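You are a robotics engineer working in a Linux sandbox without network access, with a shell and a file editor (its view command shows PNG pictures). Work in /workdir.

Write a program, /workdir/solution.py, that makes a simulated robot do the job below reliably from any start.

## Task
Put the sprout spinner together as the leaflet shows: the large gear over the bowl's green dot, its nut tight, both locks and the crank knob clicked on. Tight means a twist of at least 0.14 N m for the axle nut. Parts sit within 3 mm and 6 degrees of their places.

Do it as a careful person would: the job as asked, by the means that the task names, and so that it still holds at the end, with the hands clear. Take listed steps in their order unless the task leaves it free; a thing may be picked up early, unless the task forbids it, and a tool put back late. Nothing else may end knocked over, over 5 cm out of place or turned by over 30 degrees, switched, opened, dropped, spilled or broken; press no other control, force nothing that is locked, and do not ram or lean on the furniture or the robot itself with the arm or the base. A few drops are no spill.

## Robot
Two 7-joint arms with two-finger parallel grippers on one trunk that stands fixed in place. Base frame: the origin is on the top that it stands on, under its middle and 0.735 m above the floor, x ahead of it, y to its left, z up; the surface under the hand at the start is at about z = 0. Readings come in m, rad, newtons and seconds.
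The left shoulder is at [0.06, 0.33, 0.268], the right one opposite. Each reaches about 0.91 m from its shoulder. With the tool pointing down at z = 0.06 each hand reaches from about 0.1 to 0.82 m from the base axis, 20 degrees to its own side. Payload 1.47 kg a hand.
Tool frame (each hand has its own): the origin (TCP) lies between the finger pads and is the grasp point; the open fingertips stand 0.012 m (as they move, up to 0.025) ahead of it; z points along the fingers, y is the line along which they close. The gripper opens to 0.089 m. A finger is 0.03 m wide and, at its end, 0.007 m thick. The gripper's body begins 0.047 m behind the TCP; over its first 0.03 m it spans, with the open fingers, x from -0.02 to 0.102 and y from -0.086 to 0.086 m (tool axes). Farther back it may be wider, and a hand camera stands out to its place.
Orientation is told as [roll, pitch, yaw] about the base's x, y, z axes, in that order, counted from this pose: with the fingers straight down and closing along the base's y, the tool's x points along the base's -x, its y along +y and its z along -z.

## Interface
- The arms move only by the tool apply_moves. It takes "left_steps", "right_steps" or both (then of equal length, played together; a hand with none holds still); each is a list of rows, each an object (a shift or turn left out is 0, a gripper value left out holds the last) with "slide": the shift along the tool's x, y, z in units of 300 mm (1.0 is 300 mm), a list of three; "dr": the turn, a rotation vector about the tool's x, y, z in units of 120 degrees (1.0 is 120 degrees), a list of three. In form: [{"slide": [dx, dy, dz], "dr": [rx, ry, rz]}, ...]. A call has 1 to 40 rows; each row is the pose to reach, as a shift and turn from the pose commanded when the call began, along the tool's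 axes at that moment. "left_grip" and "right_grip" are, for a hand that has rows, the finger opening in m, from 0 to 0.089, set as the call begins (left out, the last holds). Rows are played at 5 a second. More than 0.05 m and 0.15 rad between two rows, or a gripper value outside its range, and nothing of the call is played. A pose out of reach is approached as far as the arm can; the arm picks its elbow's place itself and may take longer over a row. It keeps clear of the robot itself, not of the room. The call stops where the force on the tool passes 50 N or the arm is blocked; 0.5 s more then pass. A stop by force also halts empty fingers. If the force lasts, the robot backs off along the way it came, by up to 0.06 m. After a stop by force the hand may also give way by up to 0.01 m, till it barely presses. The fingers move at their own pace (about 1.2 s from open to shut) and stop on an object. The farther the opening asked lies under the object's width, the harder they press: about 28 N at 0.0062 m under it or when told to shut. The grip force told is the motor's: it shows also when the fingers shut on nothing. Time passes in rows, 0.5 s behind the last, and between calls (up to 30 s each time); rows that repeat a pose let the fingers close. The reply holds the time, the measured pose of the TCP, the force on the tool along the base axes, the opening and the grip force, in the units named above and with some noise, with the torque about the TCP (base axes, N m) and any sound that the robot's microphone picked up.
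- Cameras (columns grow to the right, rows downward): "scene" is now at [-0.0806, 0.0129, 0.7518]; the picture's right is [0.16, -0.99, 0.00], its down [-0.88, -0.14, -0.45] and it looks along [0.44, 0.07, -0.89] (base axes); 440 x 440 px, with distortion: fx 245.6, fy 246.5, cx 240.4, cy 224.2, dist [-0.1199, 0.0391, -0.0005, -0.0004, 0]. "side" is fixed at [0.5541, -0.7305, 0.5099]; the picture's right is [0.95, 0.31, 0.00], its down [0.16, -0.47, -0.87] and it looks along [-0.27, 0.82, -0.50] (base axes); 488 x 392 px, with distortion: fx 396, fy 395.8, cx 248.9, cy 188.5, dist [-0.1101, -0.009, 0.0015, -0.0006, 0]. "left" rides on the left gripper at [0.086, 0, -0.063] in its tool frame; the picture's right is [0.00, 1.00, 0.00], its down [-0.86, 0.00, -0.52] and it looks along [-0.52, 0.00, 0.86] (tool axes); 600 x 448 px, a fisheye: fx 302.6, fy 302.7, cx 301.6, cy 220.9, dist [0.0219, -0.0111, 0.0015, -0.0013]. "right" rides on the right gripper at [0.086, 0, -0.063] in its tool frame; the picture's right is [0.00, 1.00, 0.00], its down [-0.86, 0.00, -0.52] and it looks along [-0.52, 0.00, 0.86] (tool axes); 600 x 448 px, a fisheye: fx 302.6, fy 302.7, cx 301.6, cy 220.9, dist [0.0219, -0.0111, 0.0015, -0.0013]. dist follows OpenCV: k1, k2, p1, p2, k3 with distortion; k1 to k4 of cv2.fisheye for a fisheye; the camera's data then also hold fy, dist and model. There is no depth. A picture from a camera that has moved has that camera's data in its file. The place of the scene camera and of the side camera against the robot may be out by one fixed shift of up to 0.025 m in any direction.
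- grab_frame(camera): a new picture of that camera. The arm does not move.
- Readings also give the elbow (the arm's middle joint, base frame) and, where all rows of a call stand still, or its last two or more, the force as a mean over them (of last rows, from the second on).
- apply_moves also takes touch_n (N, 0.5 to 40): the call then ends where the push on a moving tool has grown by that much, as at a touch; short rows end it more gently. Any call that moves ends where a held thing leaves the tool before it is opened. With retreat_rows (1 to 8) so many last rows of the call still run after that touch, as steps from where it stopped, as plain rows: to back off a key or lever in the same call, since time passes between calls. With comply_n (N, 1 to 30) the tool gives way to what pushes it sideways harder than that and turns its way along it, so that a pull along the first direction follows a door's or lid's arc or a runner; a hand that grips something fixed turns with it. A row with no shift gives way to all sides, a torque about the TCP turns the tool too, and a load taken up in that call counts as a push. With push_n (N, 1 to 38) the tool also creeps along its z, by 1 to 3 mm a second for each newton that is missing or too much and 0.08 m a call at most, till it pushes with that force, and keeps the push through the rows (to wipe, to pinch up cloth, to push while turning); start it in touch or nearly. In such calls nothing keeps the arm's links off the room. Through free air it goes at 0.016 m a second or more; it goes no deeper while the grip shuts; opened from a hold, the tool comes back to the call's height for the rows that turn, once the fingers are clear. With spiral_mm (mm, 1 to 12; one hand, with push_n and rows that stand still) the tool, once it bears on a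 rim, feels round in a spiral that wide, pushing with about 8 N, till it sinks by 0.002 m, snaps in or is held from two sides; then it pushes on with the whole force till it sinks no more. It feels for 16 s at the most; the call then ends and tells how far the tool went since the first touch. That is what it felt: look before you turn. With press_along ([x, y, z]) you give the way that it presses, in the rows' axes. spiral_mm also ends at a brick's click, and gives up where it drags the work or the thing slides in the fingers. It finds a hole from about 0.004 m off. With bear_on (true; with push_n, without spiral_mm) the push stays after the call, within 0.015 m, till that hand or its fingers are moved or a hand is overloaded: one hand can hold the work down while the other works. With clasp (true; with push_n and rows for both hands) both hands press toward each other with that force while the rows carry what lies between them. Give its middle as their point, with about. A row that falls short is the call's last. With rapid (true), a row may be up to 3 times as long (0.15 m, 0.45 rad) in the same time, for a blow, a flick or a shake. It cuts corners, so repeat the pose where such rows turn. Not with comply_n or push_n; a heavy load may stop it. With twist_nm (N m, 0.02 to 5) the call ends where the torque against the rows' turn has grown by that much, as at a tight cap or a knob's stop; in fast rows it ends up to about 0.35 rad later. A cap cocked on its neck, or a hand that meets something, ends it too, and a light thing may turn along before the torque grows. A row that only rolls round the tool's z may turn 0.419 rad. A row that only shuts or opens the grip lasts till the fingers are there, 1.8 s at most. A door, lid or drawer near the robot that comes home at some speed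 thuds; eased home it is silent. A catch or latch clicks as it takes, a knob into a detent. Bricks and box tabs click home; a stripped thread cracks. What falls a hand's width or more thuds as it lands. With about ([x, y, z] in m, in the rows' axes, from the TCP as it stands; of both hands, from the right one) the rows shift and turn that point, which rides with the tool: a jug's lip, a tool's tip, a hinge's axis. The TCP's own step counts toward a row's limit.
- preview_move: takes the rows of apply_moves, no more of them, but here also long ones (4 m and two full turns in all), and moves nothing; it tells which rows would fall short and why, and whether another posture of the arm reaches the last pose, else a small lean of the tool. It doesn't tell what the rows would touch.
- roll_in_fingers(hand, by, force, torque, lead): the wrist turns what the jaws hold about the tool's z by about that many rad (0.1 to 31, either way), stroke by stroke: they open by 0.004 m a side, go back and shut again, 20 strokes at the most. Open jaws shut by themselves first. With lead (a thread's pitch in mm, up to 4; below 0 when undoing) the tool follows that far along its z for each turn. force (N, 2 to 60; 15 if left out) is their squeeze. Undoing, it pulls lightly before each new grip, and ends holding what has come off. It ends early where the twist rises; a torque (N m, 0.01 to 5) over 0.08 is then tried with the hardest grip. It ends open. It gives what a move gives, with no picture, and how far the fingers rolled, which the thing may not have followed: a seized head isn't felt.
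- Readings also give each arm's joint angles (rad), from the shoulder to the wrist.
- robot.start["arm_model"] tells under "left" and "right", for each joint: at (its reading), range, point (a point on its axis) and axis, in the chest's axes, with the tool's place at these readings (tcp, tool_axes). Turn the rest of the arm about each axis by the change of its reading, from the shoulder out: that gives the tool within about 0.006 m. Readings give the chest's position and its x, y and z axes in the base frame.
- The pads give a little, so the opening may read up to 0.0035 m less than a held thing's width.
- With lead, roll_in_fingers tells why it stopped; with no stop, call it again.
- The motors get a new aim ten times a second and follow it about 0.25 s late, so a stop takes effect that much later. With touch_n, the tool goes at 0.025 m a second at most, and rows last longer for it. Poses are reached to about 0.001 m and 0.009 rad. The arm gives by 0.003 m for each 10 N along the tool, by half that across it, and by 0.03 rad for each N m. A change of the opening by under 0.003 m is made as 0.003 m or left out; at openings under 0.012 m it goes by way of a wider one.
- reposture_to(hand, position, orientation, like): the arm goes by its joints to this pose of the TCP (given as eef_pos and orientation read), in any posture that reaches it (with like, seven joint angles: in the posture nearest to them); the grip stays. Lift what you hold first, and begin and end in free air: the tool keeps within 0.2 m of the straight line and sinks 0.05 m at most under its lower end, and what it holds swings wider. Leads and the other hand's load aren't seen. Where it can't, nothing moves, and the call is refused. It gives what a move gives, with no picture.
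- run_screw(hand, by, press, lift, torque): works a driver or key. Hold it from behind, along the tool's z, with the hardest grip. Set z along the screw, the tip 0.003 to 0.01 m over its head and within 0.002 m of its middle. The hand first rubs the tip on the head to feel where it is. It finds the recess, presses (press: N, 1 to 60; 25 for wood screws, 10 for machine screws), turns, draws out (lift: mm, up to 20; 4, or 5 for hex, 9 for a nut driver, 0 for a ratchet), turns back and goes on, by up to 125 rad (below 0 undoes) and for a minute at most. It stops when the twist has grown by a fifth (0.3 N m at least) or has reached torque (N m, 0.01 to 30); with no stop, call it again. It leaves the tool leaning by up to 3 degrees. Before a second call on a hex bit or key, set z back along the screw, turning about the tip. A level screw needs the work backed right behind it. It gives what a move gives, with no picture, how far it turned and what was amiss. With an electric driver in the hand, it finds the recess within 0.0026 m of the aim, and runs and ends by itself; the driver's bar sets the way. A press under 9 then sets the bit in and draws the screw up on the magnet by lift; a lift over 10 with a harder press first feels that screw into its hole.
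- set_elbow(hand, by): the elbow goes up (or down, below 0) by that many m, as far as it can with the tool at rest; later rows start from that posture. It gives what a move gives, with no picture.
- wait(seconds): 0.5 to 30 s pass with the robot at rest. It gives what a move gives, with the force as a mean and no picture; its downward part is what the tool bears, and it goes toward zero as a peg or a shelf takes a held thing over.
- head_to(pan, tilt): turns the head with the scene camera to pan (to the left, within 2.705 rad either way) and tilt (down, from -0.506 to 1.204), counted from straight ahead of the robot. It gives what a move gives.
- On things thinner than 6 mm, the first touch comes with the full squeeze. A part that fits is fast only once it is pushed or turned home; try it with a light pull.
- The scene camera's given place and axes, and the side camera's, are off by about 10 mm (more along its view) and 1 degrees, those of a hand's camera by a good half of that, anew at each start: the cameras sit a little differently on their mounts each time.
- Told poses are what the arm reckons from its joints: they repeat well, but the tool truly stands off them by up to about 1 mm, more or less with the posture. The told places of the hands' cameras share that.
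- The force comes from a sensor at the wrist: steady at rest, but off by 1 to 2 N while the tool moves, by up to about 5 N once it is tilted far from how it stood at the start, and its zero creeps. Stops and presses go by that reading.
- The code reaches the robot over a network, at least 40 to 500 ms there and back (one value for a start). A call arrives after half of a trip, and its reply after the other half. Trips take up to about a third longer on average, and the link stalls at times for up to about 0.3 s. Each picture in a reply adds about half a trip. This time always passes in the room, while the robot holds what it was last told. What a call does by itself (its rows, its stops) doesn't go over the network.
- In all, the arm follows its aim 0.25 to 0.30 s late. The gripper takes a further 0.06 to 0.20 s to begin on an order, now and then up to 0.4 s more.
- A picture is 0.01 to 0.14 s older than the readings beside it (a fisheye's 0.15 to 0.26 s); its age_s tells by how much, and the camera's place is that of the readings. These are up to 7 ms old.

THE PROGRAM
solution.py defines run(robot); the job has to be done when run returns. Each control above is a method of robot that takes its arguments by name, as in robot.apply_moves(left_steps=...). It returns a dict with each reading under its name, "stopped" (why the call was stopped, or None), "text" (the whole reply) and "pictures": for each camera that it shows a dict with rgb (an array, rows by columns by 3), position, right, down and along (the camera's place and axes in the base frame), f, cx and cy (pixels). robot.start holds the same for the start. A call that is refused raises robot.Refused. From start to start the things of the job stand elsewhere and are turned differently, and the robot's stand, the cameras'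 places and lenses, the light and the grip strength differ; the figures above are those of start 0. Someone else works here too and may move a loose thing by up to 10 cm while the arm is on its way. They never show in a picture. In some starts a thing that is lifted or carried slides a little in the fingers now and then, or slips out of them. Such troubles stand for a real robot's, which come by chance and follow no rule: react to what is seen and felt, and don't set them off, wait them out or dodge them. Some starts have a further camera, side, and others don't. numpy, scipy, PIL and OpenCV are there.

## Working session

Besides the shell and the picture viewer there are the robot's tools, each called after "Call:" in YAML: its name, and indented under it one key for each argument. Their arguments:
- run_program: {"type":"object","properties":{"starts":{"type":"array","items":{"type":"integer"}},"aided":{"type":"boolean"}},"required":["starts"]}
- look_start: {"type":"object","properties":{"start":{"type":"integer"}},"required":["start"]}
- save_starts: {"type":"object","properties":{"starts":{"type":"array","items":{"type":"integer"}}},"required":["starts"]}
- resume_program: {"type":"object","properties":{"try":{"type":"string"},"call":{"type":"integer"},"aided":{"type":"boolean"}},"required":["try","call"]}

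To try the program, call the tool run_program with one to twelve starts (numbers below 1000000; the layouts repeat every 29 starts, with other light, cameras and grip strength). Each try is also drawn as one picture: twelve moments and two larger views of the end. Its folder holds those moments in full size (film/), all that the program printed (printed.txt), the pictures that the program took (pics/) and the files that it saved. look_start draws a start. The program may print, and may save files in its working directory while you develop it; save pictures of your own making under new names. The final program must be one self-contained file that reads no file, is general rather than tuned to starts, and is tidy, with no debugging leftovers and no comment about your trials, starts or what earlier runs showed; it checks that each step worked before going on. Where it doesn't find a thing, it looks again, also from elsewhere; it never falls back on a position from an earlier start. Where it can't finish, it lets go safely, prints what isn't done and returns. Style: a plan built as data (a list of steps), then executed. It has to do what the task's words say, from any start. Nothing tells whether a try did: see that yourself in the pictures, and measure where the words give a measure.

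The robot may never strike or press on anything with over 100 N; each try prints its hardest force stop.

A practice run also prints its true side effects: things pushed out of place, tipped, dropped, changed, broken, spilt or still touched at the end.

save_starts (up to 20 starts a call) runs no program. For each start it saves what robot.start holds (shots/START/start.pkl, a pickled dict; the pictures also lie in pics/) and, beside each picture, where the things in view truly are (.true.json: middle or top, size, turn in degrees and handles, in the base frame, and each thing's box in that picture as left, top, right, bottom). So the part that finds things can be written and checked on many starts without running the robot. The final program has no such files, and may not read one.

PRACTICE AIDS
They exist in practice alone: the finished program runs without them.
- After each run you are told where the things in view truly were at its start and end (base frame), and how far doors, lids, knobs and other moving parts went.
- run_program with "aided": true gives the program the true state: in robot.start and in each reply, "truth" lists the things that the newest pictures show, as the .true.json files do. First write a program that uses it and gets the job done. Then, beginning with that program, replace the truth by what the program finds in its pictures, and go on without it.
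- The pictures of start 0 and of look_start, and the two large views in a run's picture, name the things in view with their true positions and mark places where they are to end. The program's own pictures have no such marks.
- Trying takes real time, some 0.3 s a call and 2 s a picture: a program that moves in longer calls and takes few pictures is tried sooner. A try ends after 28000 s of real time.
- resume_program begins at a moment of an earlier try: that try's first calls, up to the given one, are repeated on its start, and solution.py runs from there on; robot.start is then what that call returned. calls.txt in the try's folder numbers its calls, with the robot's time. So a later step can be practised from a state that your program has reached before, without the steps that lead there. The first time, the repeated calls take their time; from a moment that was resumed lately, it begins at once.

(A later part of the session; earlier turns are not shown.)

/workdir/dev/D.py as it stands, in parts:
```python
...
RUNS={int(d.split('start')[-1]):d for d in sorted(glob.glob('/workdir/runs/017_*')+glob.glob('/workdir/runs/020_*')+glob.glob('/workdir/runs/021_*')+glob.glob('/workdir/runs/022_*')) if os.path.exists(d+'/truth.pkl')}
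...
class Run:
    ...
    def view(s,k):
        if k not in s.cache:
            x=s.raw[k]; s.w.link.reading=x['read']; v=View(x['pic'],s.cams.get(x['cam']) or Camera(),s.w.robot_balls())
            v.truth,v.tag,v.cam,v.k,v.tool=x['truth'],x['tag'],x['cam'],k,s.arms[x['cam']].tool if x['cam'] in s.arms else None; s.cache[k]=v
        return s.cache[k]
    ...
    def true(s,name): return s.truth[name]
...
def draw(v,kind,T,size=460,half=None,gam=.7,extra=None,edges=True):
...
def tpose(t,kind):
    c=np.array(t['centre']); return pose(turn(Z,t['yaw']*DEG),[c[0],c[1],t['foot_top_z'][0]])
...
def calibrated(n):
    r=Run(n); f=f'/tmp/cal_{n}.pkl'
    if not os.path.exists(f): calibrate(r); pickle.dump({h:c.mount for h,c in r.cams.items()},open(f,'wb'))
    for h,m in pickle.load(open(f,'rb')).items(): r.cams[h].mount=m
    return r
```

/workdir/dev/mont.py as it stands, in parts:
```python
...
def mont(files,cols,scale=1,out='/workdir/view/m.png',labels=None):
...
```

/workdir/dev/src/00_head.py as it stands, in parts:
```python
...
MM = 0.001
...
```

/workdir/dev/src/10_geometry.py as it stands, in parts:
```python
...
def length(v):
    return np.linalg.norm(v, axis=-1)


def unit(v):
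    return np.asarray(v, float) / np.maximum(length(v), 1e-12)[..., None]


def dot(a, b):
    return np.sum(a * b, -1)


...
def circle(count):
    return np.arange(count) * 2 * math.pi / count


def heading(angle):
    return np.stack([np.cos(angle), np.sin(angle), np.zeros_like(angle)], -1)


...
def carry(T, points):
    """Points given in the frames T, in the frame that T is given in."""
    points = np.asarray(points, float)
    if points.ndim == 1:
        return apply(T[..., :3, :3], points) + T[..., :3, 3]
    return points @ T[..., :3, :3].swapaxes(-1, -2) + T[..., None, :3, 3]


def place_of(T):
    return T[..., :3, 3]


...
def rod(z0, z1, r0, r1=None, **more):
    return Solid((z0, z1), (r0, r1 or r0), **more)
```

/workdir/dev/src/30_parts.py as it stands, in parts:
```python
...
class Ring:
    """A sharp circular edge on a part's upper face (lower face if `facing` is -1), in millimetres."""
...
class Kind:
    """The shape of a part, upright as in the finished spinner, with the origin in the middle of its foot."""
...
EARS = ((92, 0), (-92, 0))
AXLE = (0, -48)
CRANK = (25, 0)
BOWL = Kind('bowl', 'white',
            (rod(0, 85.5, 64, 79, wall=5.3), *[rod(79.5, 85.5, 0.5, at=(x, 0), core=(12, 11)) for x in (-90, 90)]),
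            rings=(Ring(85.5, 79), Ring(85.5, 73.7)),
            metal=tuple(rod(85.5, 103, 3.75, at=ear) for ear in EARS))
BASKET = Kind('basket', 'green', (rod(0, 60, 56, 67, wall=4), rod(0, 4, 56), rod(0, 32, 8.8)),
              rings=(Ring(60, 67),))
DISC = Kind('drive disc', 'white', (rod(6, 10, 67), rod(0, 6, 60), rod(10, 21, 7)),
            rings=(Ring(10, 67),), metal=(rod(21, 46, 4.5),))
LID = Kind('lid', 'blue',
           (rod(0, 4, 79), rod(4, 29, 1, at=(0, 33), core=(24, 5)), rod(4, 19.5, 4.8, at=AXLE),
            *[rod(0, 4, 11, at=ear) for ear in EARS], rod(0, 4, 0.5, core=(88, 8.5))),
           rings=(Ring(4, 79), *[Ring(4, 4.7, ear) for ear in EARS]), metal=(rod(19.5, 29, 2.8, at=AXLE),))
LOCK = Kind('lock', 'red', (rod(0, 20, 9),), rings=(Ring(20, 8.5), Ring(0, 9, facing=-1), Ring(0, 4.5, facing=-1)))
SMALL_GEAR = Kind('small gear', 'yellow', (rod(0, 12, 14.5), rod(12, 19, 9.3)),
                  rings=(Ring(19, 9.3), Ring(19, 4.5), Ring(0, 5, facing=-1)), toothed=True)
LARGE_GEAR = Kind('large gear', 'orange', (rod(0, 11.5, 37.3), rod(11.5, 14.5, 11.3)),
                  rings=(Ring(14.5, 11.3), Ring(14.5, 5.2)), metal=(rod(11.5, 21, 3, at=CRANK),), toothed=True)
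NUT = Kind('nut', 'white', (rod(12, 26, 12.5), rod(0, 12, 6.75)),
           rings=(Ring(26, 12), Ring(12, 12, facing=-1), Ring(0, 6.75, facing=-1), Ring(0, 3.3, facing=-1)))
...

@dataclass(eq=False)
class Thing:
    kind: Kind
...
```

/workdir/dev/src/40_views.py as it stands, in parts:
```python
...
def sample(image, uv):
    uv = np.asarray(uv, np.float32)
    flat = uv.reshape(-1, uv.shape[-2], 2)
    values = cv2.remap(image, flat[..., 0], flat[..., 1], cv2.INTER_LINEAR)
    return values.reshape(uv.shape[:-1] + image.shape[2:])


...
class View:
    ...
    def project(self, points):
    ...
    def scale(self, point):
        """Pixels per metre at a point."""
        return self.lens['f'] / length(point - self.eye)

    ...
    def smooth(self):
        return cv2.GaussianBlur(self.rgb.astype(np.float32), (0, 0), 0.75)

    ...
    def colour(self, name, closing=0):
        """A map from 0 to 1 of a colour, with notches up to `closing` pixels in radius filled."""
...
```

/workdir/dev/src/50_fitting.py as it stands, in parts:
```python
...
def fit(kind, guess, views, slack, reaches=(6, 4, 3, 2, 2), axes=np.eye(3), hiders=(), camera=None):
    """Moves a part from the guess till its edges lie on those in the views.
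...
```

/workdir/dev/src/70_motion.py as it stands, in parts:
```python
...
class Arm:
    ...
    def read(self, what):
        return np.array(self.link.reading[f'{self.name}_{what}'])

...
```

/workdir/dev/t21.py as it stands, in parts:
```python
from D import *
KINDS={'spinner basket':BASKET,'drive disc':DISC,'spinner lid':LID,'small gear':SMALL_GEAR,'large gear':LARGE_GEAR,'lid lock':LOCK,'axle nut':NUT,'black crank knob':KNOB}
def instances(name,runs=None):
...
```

View /workdir/view/m.png

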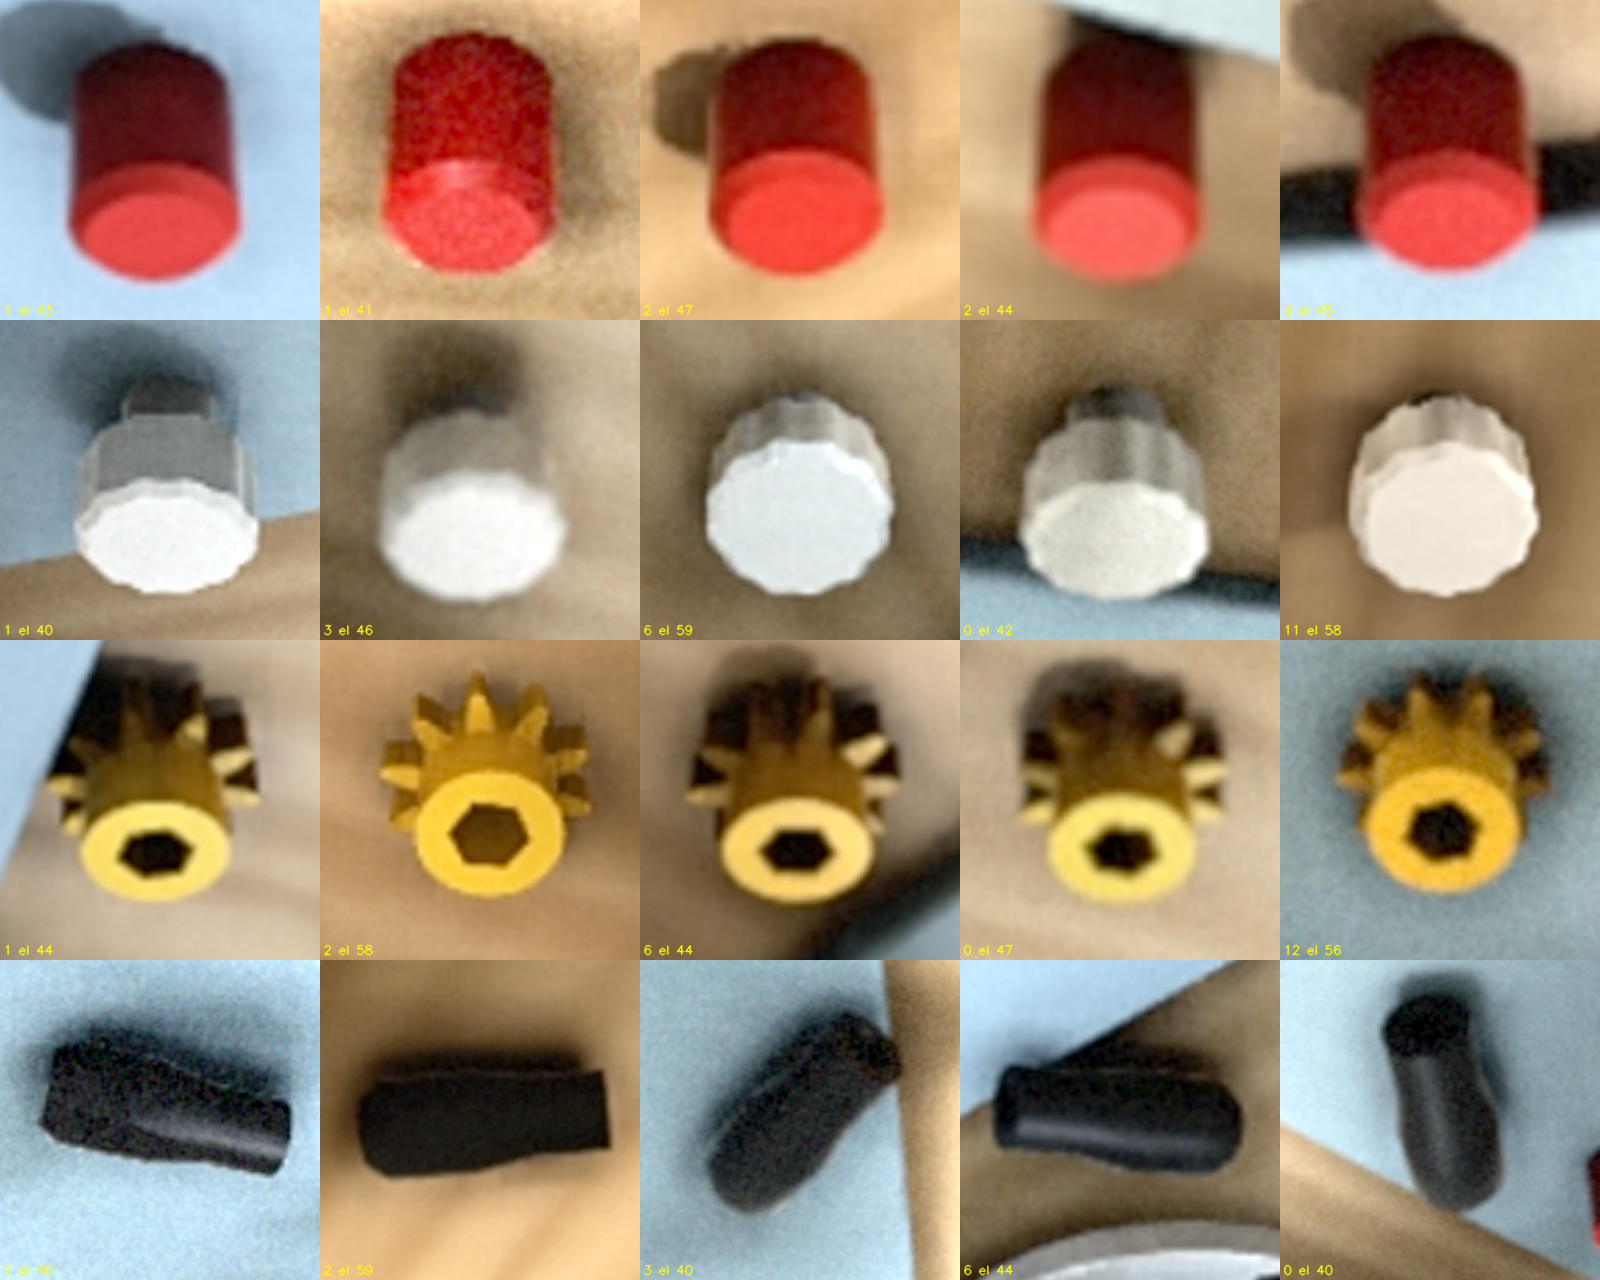

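```bash
cd /workdir/dev; cat > t22.py <<'E'
from t21 import *
CACHE={}
def hough(name,kind,rr,zz,at=(0,0),fitz=False):
    H=np.zeros((len(zz),len(rr))); N=0
    A=circle(40); O=heading(A)
    for r,t,vs in instances(name):
        if t['tilt']>1 or len(vs)<2: continue
        T=tpose(t,kind)
        f=fit(kind,T,vs,np.array([1*MM,1*MM,1e-5,1e-5,1e-5,.02]),(3,2,2)); T=f.pose
        for v in vs:
            gx=cv2.Sobel(v.smooth,-1,1,0)/8; gy=cv2.Sobel(v.smooth,-1,0,1)/8; b=cv2.GaussianBlur(v.smooth.mean(-1),(0,0),5)[...,None]+30; gx/=b; gy/=b
            P=(rr[None,:,None,None]*O+zz[:,None,None,None]*Z+np.r_[at,0])*MM
            uv=v.project(carry(T,P.reshape(-1,3))).reshape(-1,40,2); tg=unit(np.roll(uv,-1,1)-np.roll(uv,1,1))
            g=length(sample(gx,uv)*tg[...,1:]-sample(gy,uv)*tg[...,:1]); 
            H+=(g/(g+.15)).mean(1).reshape(H.shape); N+=1
    H/=N
    pk=np.argwhere((H==ndimage.maximum_filter(H,5))); pk=sorted(pk,key=lambda p:-H[tuple(p)])[:7]
    print(name,N,[(float(rr[j]),float(zz[i]),round(H[i,j],2).item()) for i,j in pk])
    im=cv2.applyColorMap(np.uint8(255*(H-H.min())/np.ptp(H)),cv2.COLORMAP_INFERNO)[::-1]; k=min(390/im.shape[0],390/im.shape[1]); im=cv2.resize(im,None,fx=k,fy=k)
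    cv2.putText(im,f'{name} r{rr[0]}..{rr[-1]} z{zz[0]}..{zz[-1]}',(3,12),0,.42,(255,255,255),1); return im
ar=lambda a,b,s=.25: np.arange(a,b+.01,s)
ims=[hough('lid lock',LOCK,ar(1,14),ar(-3,24)),hough('axle nut',NUT,ar(1,17),ar(-3,30)),hough('small gear',SMALL_GEAR,ar(1,18),ar(-3,24)),
 hough('large gear',LARGE_GEAR,ar(1,41),ar(-3,24)),hough('drive disc',DISC,ar(55,72),ar(-4,20)),hough('drive disc',DISC,ar(1,25),ar(0,50)),
 hough('spinner lid',LID,ar(66,84),ar(-6,12)),hough('spinner lid',LID,ar(1,16),ar(-3,33),at=AXLE),hough('spinner lid',LID,ar(1,16),ar(-3,16)),hough('spinner lid',LID,ar(1,14),ar(-4,10),at=EARS[0]),
 hough('spinner basket',BASKET,ar(50,72),ar(40,66)),hough('spinner basket',BASKET,ar(1,20),ar(0,50))]
mont(ims,6,scale=.68)
E
python3 t22.py
```

```text
lid lock 69 [(9.0, 17.75, 0.56), (7.25, 19.75, 0.45), (9.25, 0.75, 0.45), (1.0, 9.25, 0.26), (3.0, -1.75, 0.19), (1.0, 24.0, 0.19), (1.5, -3.0, 0.18)]
axle nut 38 [(12.25, 23.75, 0.59), (12.5, 12.75, 0.36), (4.5, -3.0, 0.29), (13.0, 2.75, 0.27), (1.25, 0.0, 0.26), (9.0, -3.0, 0.24), (17.0, 12.0, 0.22)]
small gear 36 [(4.5, 18.75, 0.76), (9.5, 18.75, 0.62), (15.0, 2.0, 0.47), (6.5, 22.5, 0.45), (1.0, 10.5, 0.45), (1.0, 24.0, 0.44), (10.0, 8.5, 0.41)]
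large gear 18 [(5.0, 13.25, 0.71), (1.0, 18.0, 0.53), (1.0, 8.5, 0.49), (3.75, 6.0, 0.48), (37.25, 4.0, 0.46), (1.0, 3.0, 0.46), (32.25, 8.0, 0.45)]
drive disc 33 [(67.0, 9.25, 0.7), (55.25, -0.25, 0.03), (55.0, -2.75, 0.03), (56.75, -1.0, 0.03), (55.0, 7.0, 0.03), (59.75, 4.0, 0.03), (57.25, 5.25, 0.03)]
drive disc 33 [(4.75, 44.75, 0.46), (7.75, 7.25, 0.4), (7.25, 6.5, 0.4), (5.75, 4.5, 0.39), (7.5, 20.0, 0.38), (8.25, 17.75, 0.37), (1.0, 9.25, 0.36)]
spinner lid 42 [(77.75, 3.75, 0.51), (79.0, 2.0, 0.51), (66.0, -1.5, 0.08), (66.0, -6.0, 0.07), (68.75, -2.75, 0.07), (67.5, 2.25, 0.07), (66.0, 4.0, 0.07)]
spinner lid 42 [(5.0, 17.0, 0.53), (2.0, 28.25, 0.52), (1.0, 12.5, 0.49), (5.25, 4.25, 0.48), (3.5, 24.0, 0.47), (3.5, 21.0, 0.46), (1.0, -2.0, 0.38)]
spinner lid 42 [(5.5, 4.0, 0.62), (1.0, 9.5, 0.43), (1.0, -2.5, 0.34), (13.25, 4.0, 0.08), (13.0, 2.25, 0.08)]
spinner lid 42 [(4.75, 3.25, 0.64), (11.0, 3.5, 0.42), (10.0, -3.25, 0.31), (9.0, -3.75, 0.31)]
spinner basket 39 [(63.25, 59.5, 0.59), (66.75, 59.25, 0.55), (62.25, 52.5, 0.43), (63.25, 40.0, 0.39), (55.25, 65.5, 0.38), (64.25, 50.75, 0.37), (65.25, 50.0, 0.37)]
spinner basket 39 [(9.0, 19.75, 0.51), (8.5, 2.75, 0.47), (1.0, 9.75, 0.47), (3.25, 12.5, 0.39), (1.0, 20.0, 0.33), (1.0, 28.25, 0.33), (4.25, 25.0, 0.32)]
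```

View /workdir/view/m.png

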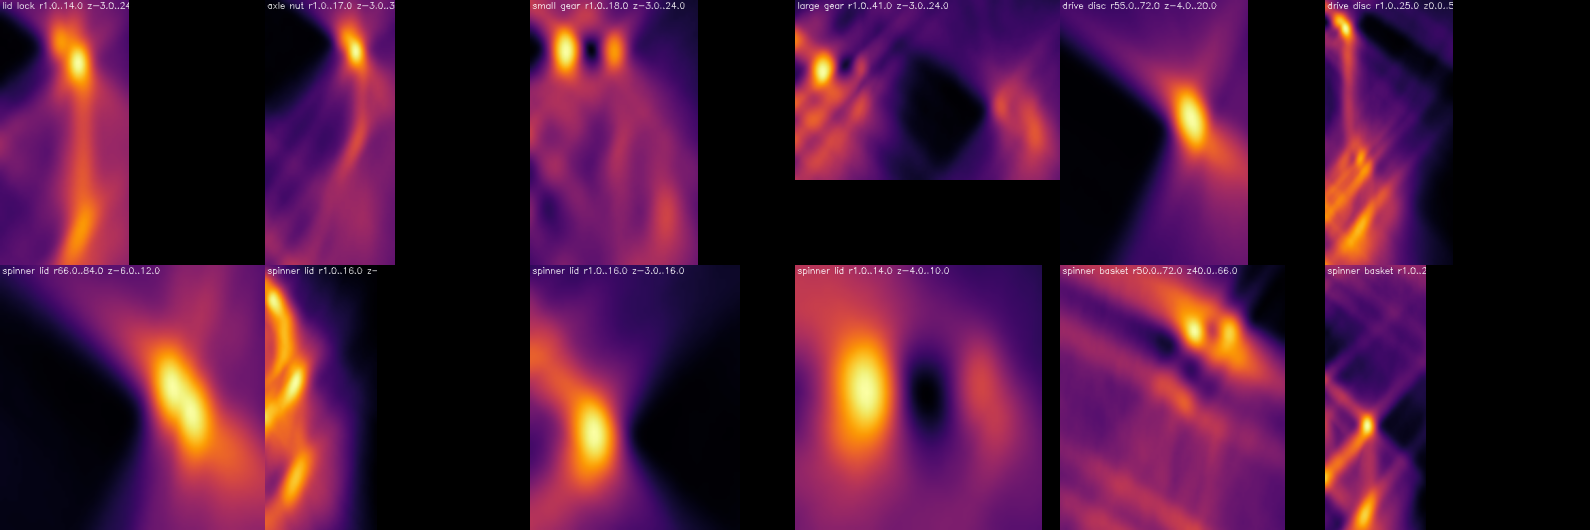

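```bash
cd /workdir/dev; python3 - <<'E'
p='src/30_parts.py'; s=open(p).read()
a=s.index("BASKET = "); b=s.index("@dataclass(eq=False)\nclass Thing")
s=s[:a]+'''BASKET = Kind('basket', 'green', (rod(0, 60, 56, 67, wall=4), rod(0, 4, 56), rod(0, 20, 8.8), rod(20, 26, 4.3)),
              rings=(Ring(60, 67), Ring(60, 63.3), Ring(20, 9)))
DISC = Kind('drive disc', 'white', (rod(6, 10, 67), rod(0, 6, 60), rod(10, 20, 7.5)),
            rings=(Ring(9.7, 67), Ring(45.3, 4.7)), metal=(rod(20, 46, 4.6),))
LID = Kind('lid', 'blue',
           (rod(0, 2.4, 79), rod(2.4, 4, 79, 77.6), rod(4, 29, 1, at=(0, 33), core=(24, 5)),
            *[rod(0, 4, 11, at=ear) for ear in EARS], rod(0, 4, 0.5, core=(88, 8.5))),
           rings=(Ring(4, 5.5), Ring(17.5, 5, AXLE), *[Ring(4, 4.7, ear) for ear in EARS]),
           metal=(rod(4, 17.5, 5, at=AXLE), rod(17.5, 29, 3.4, at=AXLE)))
LOCK = Kind('lock', 'red', (rod(0, 18, 9), rod(18, 20, 9, 7.3)),
            rings=(Ring(18, 9), Ring(20, 7.3), Ring(0, 9, facing=-1), Ring(0, 4.5, facing=-1)))
SMALL_GEAR = Kind('small gear', 'yellow', (rod(0, 8, 14.5), rod(8, 19, 9.4)),
                  rings=(Ring(19, 9.4), Ring(19, 4.5), Ring(0, 5, facing=-1)), toothed=True)
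LARGE_GEAR = Kind('large gear', 'orange', (rod(0, 8, 37.2), rod(8, 14, 11)),
                  rings=(Ring(13.7, 11), Ring(13.7, 5), Ring(0, 5.5, facing=-1)),
                  metal=(rod(8, 21, 3, at=CRANK),), toothed=True)
NUT = Kind('nut', 'white', (rod(12, 24.3, 12.3), rod(24.3, 26, 12.3, 11), rod(0, 12, 6.75)),
           rings=(Ring(24.3, 12.2), Ring(12, 12.2, facing=-1), Ring(0, 6.75, facing=-1), Ring(0, 3.6, facing=-1)))
KNOB = Kind('knob', 'black', (rod(0, 10, 6.75), rod(10, 28, 6.75, 9.3), rod(28, 39, 9.3, 9.5), rod(39, 44, 9.5, 6.5)))


'''+s[b:]
open(p,'w').write(s)
E
cat > t23.py <<'E'
from t21 import *
A=np.radians(np.arange(-180,180,1.)); zz=np.arange(0,86,1.); G=np.zeros((len(zz),len(A))); W=G.copy(); best=[]
for n in RUNS:
    r=calibrated(n); T=tpose(r.true('spinner bowl')[0],BOWL)
    P=((64+15*zz/85.5)[:,None,None]*heading(A)+zz[:,None,None]*Z)*MM; Pw=carry(T,P.reshape(-1,3)).reshape(P.shape); N=unit(heading(A)-.175*Z)@T[:3,:3].T
    for k in r.raw:
        v=r.view(k); c=dot(N,unit(v.eye-Pw)); w=np.maximum(c-.3,0)*sample(v.seen,v.project(Pw))/length(v.eye-Pw)**2
        if w.max()>0: G+=w*sample(v.colour('green'),v.project(Pw)); W+=w; best.append((w[45,90],n,k,v,T))
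G/=W+1e-9; s=G[:,60:120]*(G[:,60:120]>.3); print(ndimage.center_of_mass(s),(s>0).any(1).sum(),(s>0).any(0).sum())
best.sort(key=lambda b:-b[0]); ims=[draw(v,BOWL,T,400,extra=f'{n} {k}') for _,n,k,v,T in best[:4]]
for name in ('spinner lid','large gear'):
    c=0
    for r,t,vs in instances(name):
        if t['tilt']>1: continue
        v=vs[c%len(vs)]; k=KINDS[name]; T=fit(k,tpose(t,k),vs,np.array([2*MM]*3+[.03]*3),(3,2,2)).pose
        ims.append(draw(v,k,T,400,half=k.extent*v.scale(place_of(T))*1.05,extra=str(r.n))); c+=1
        if c==4: break
mont(ims,4)
E
python3 t23.py
```

```text
(np.float64(44.10511069026915), np.float64(30.313720423323442)) 17 13
```

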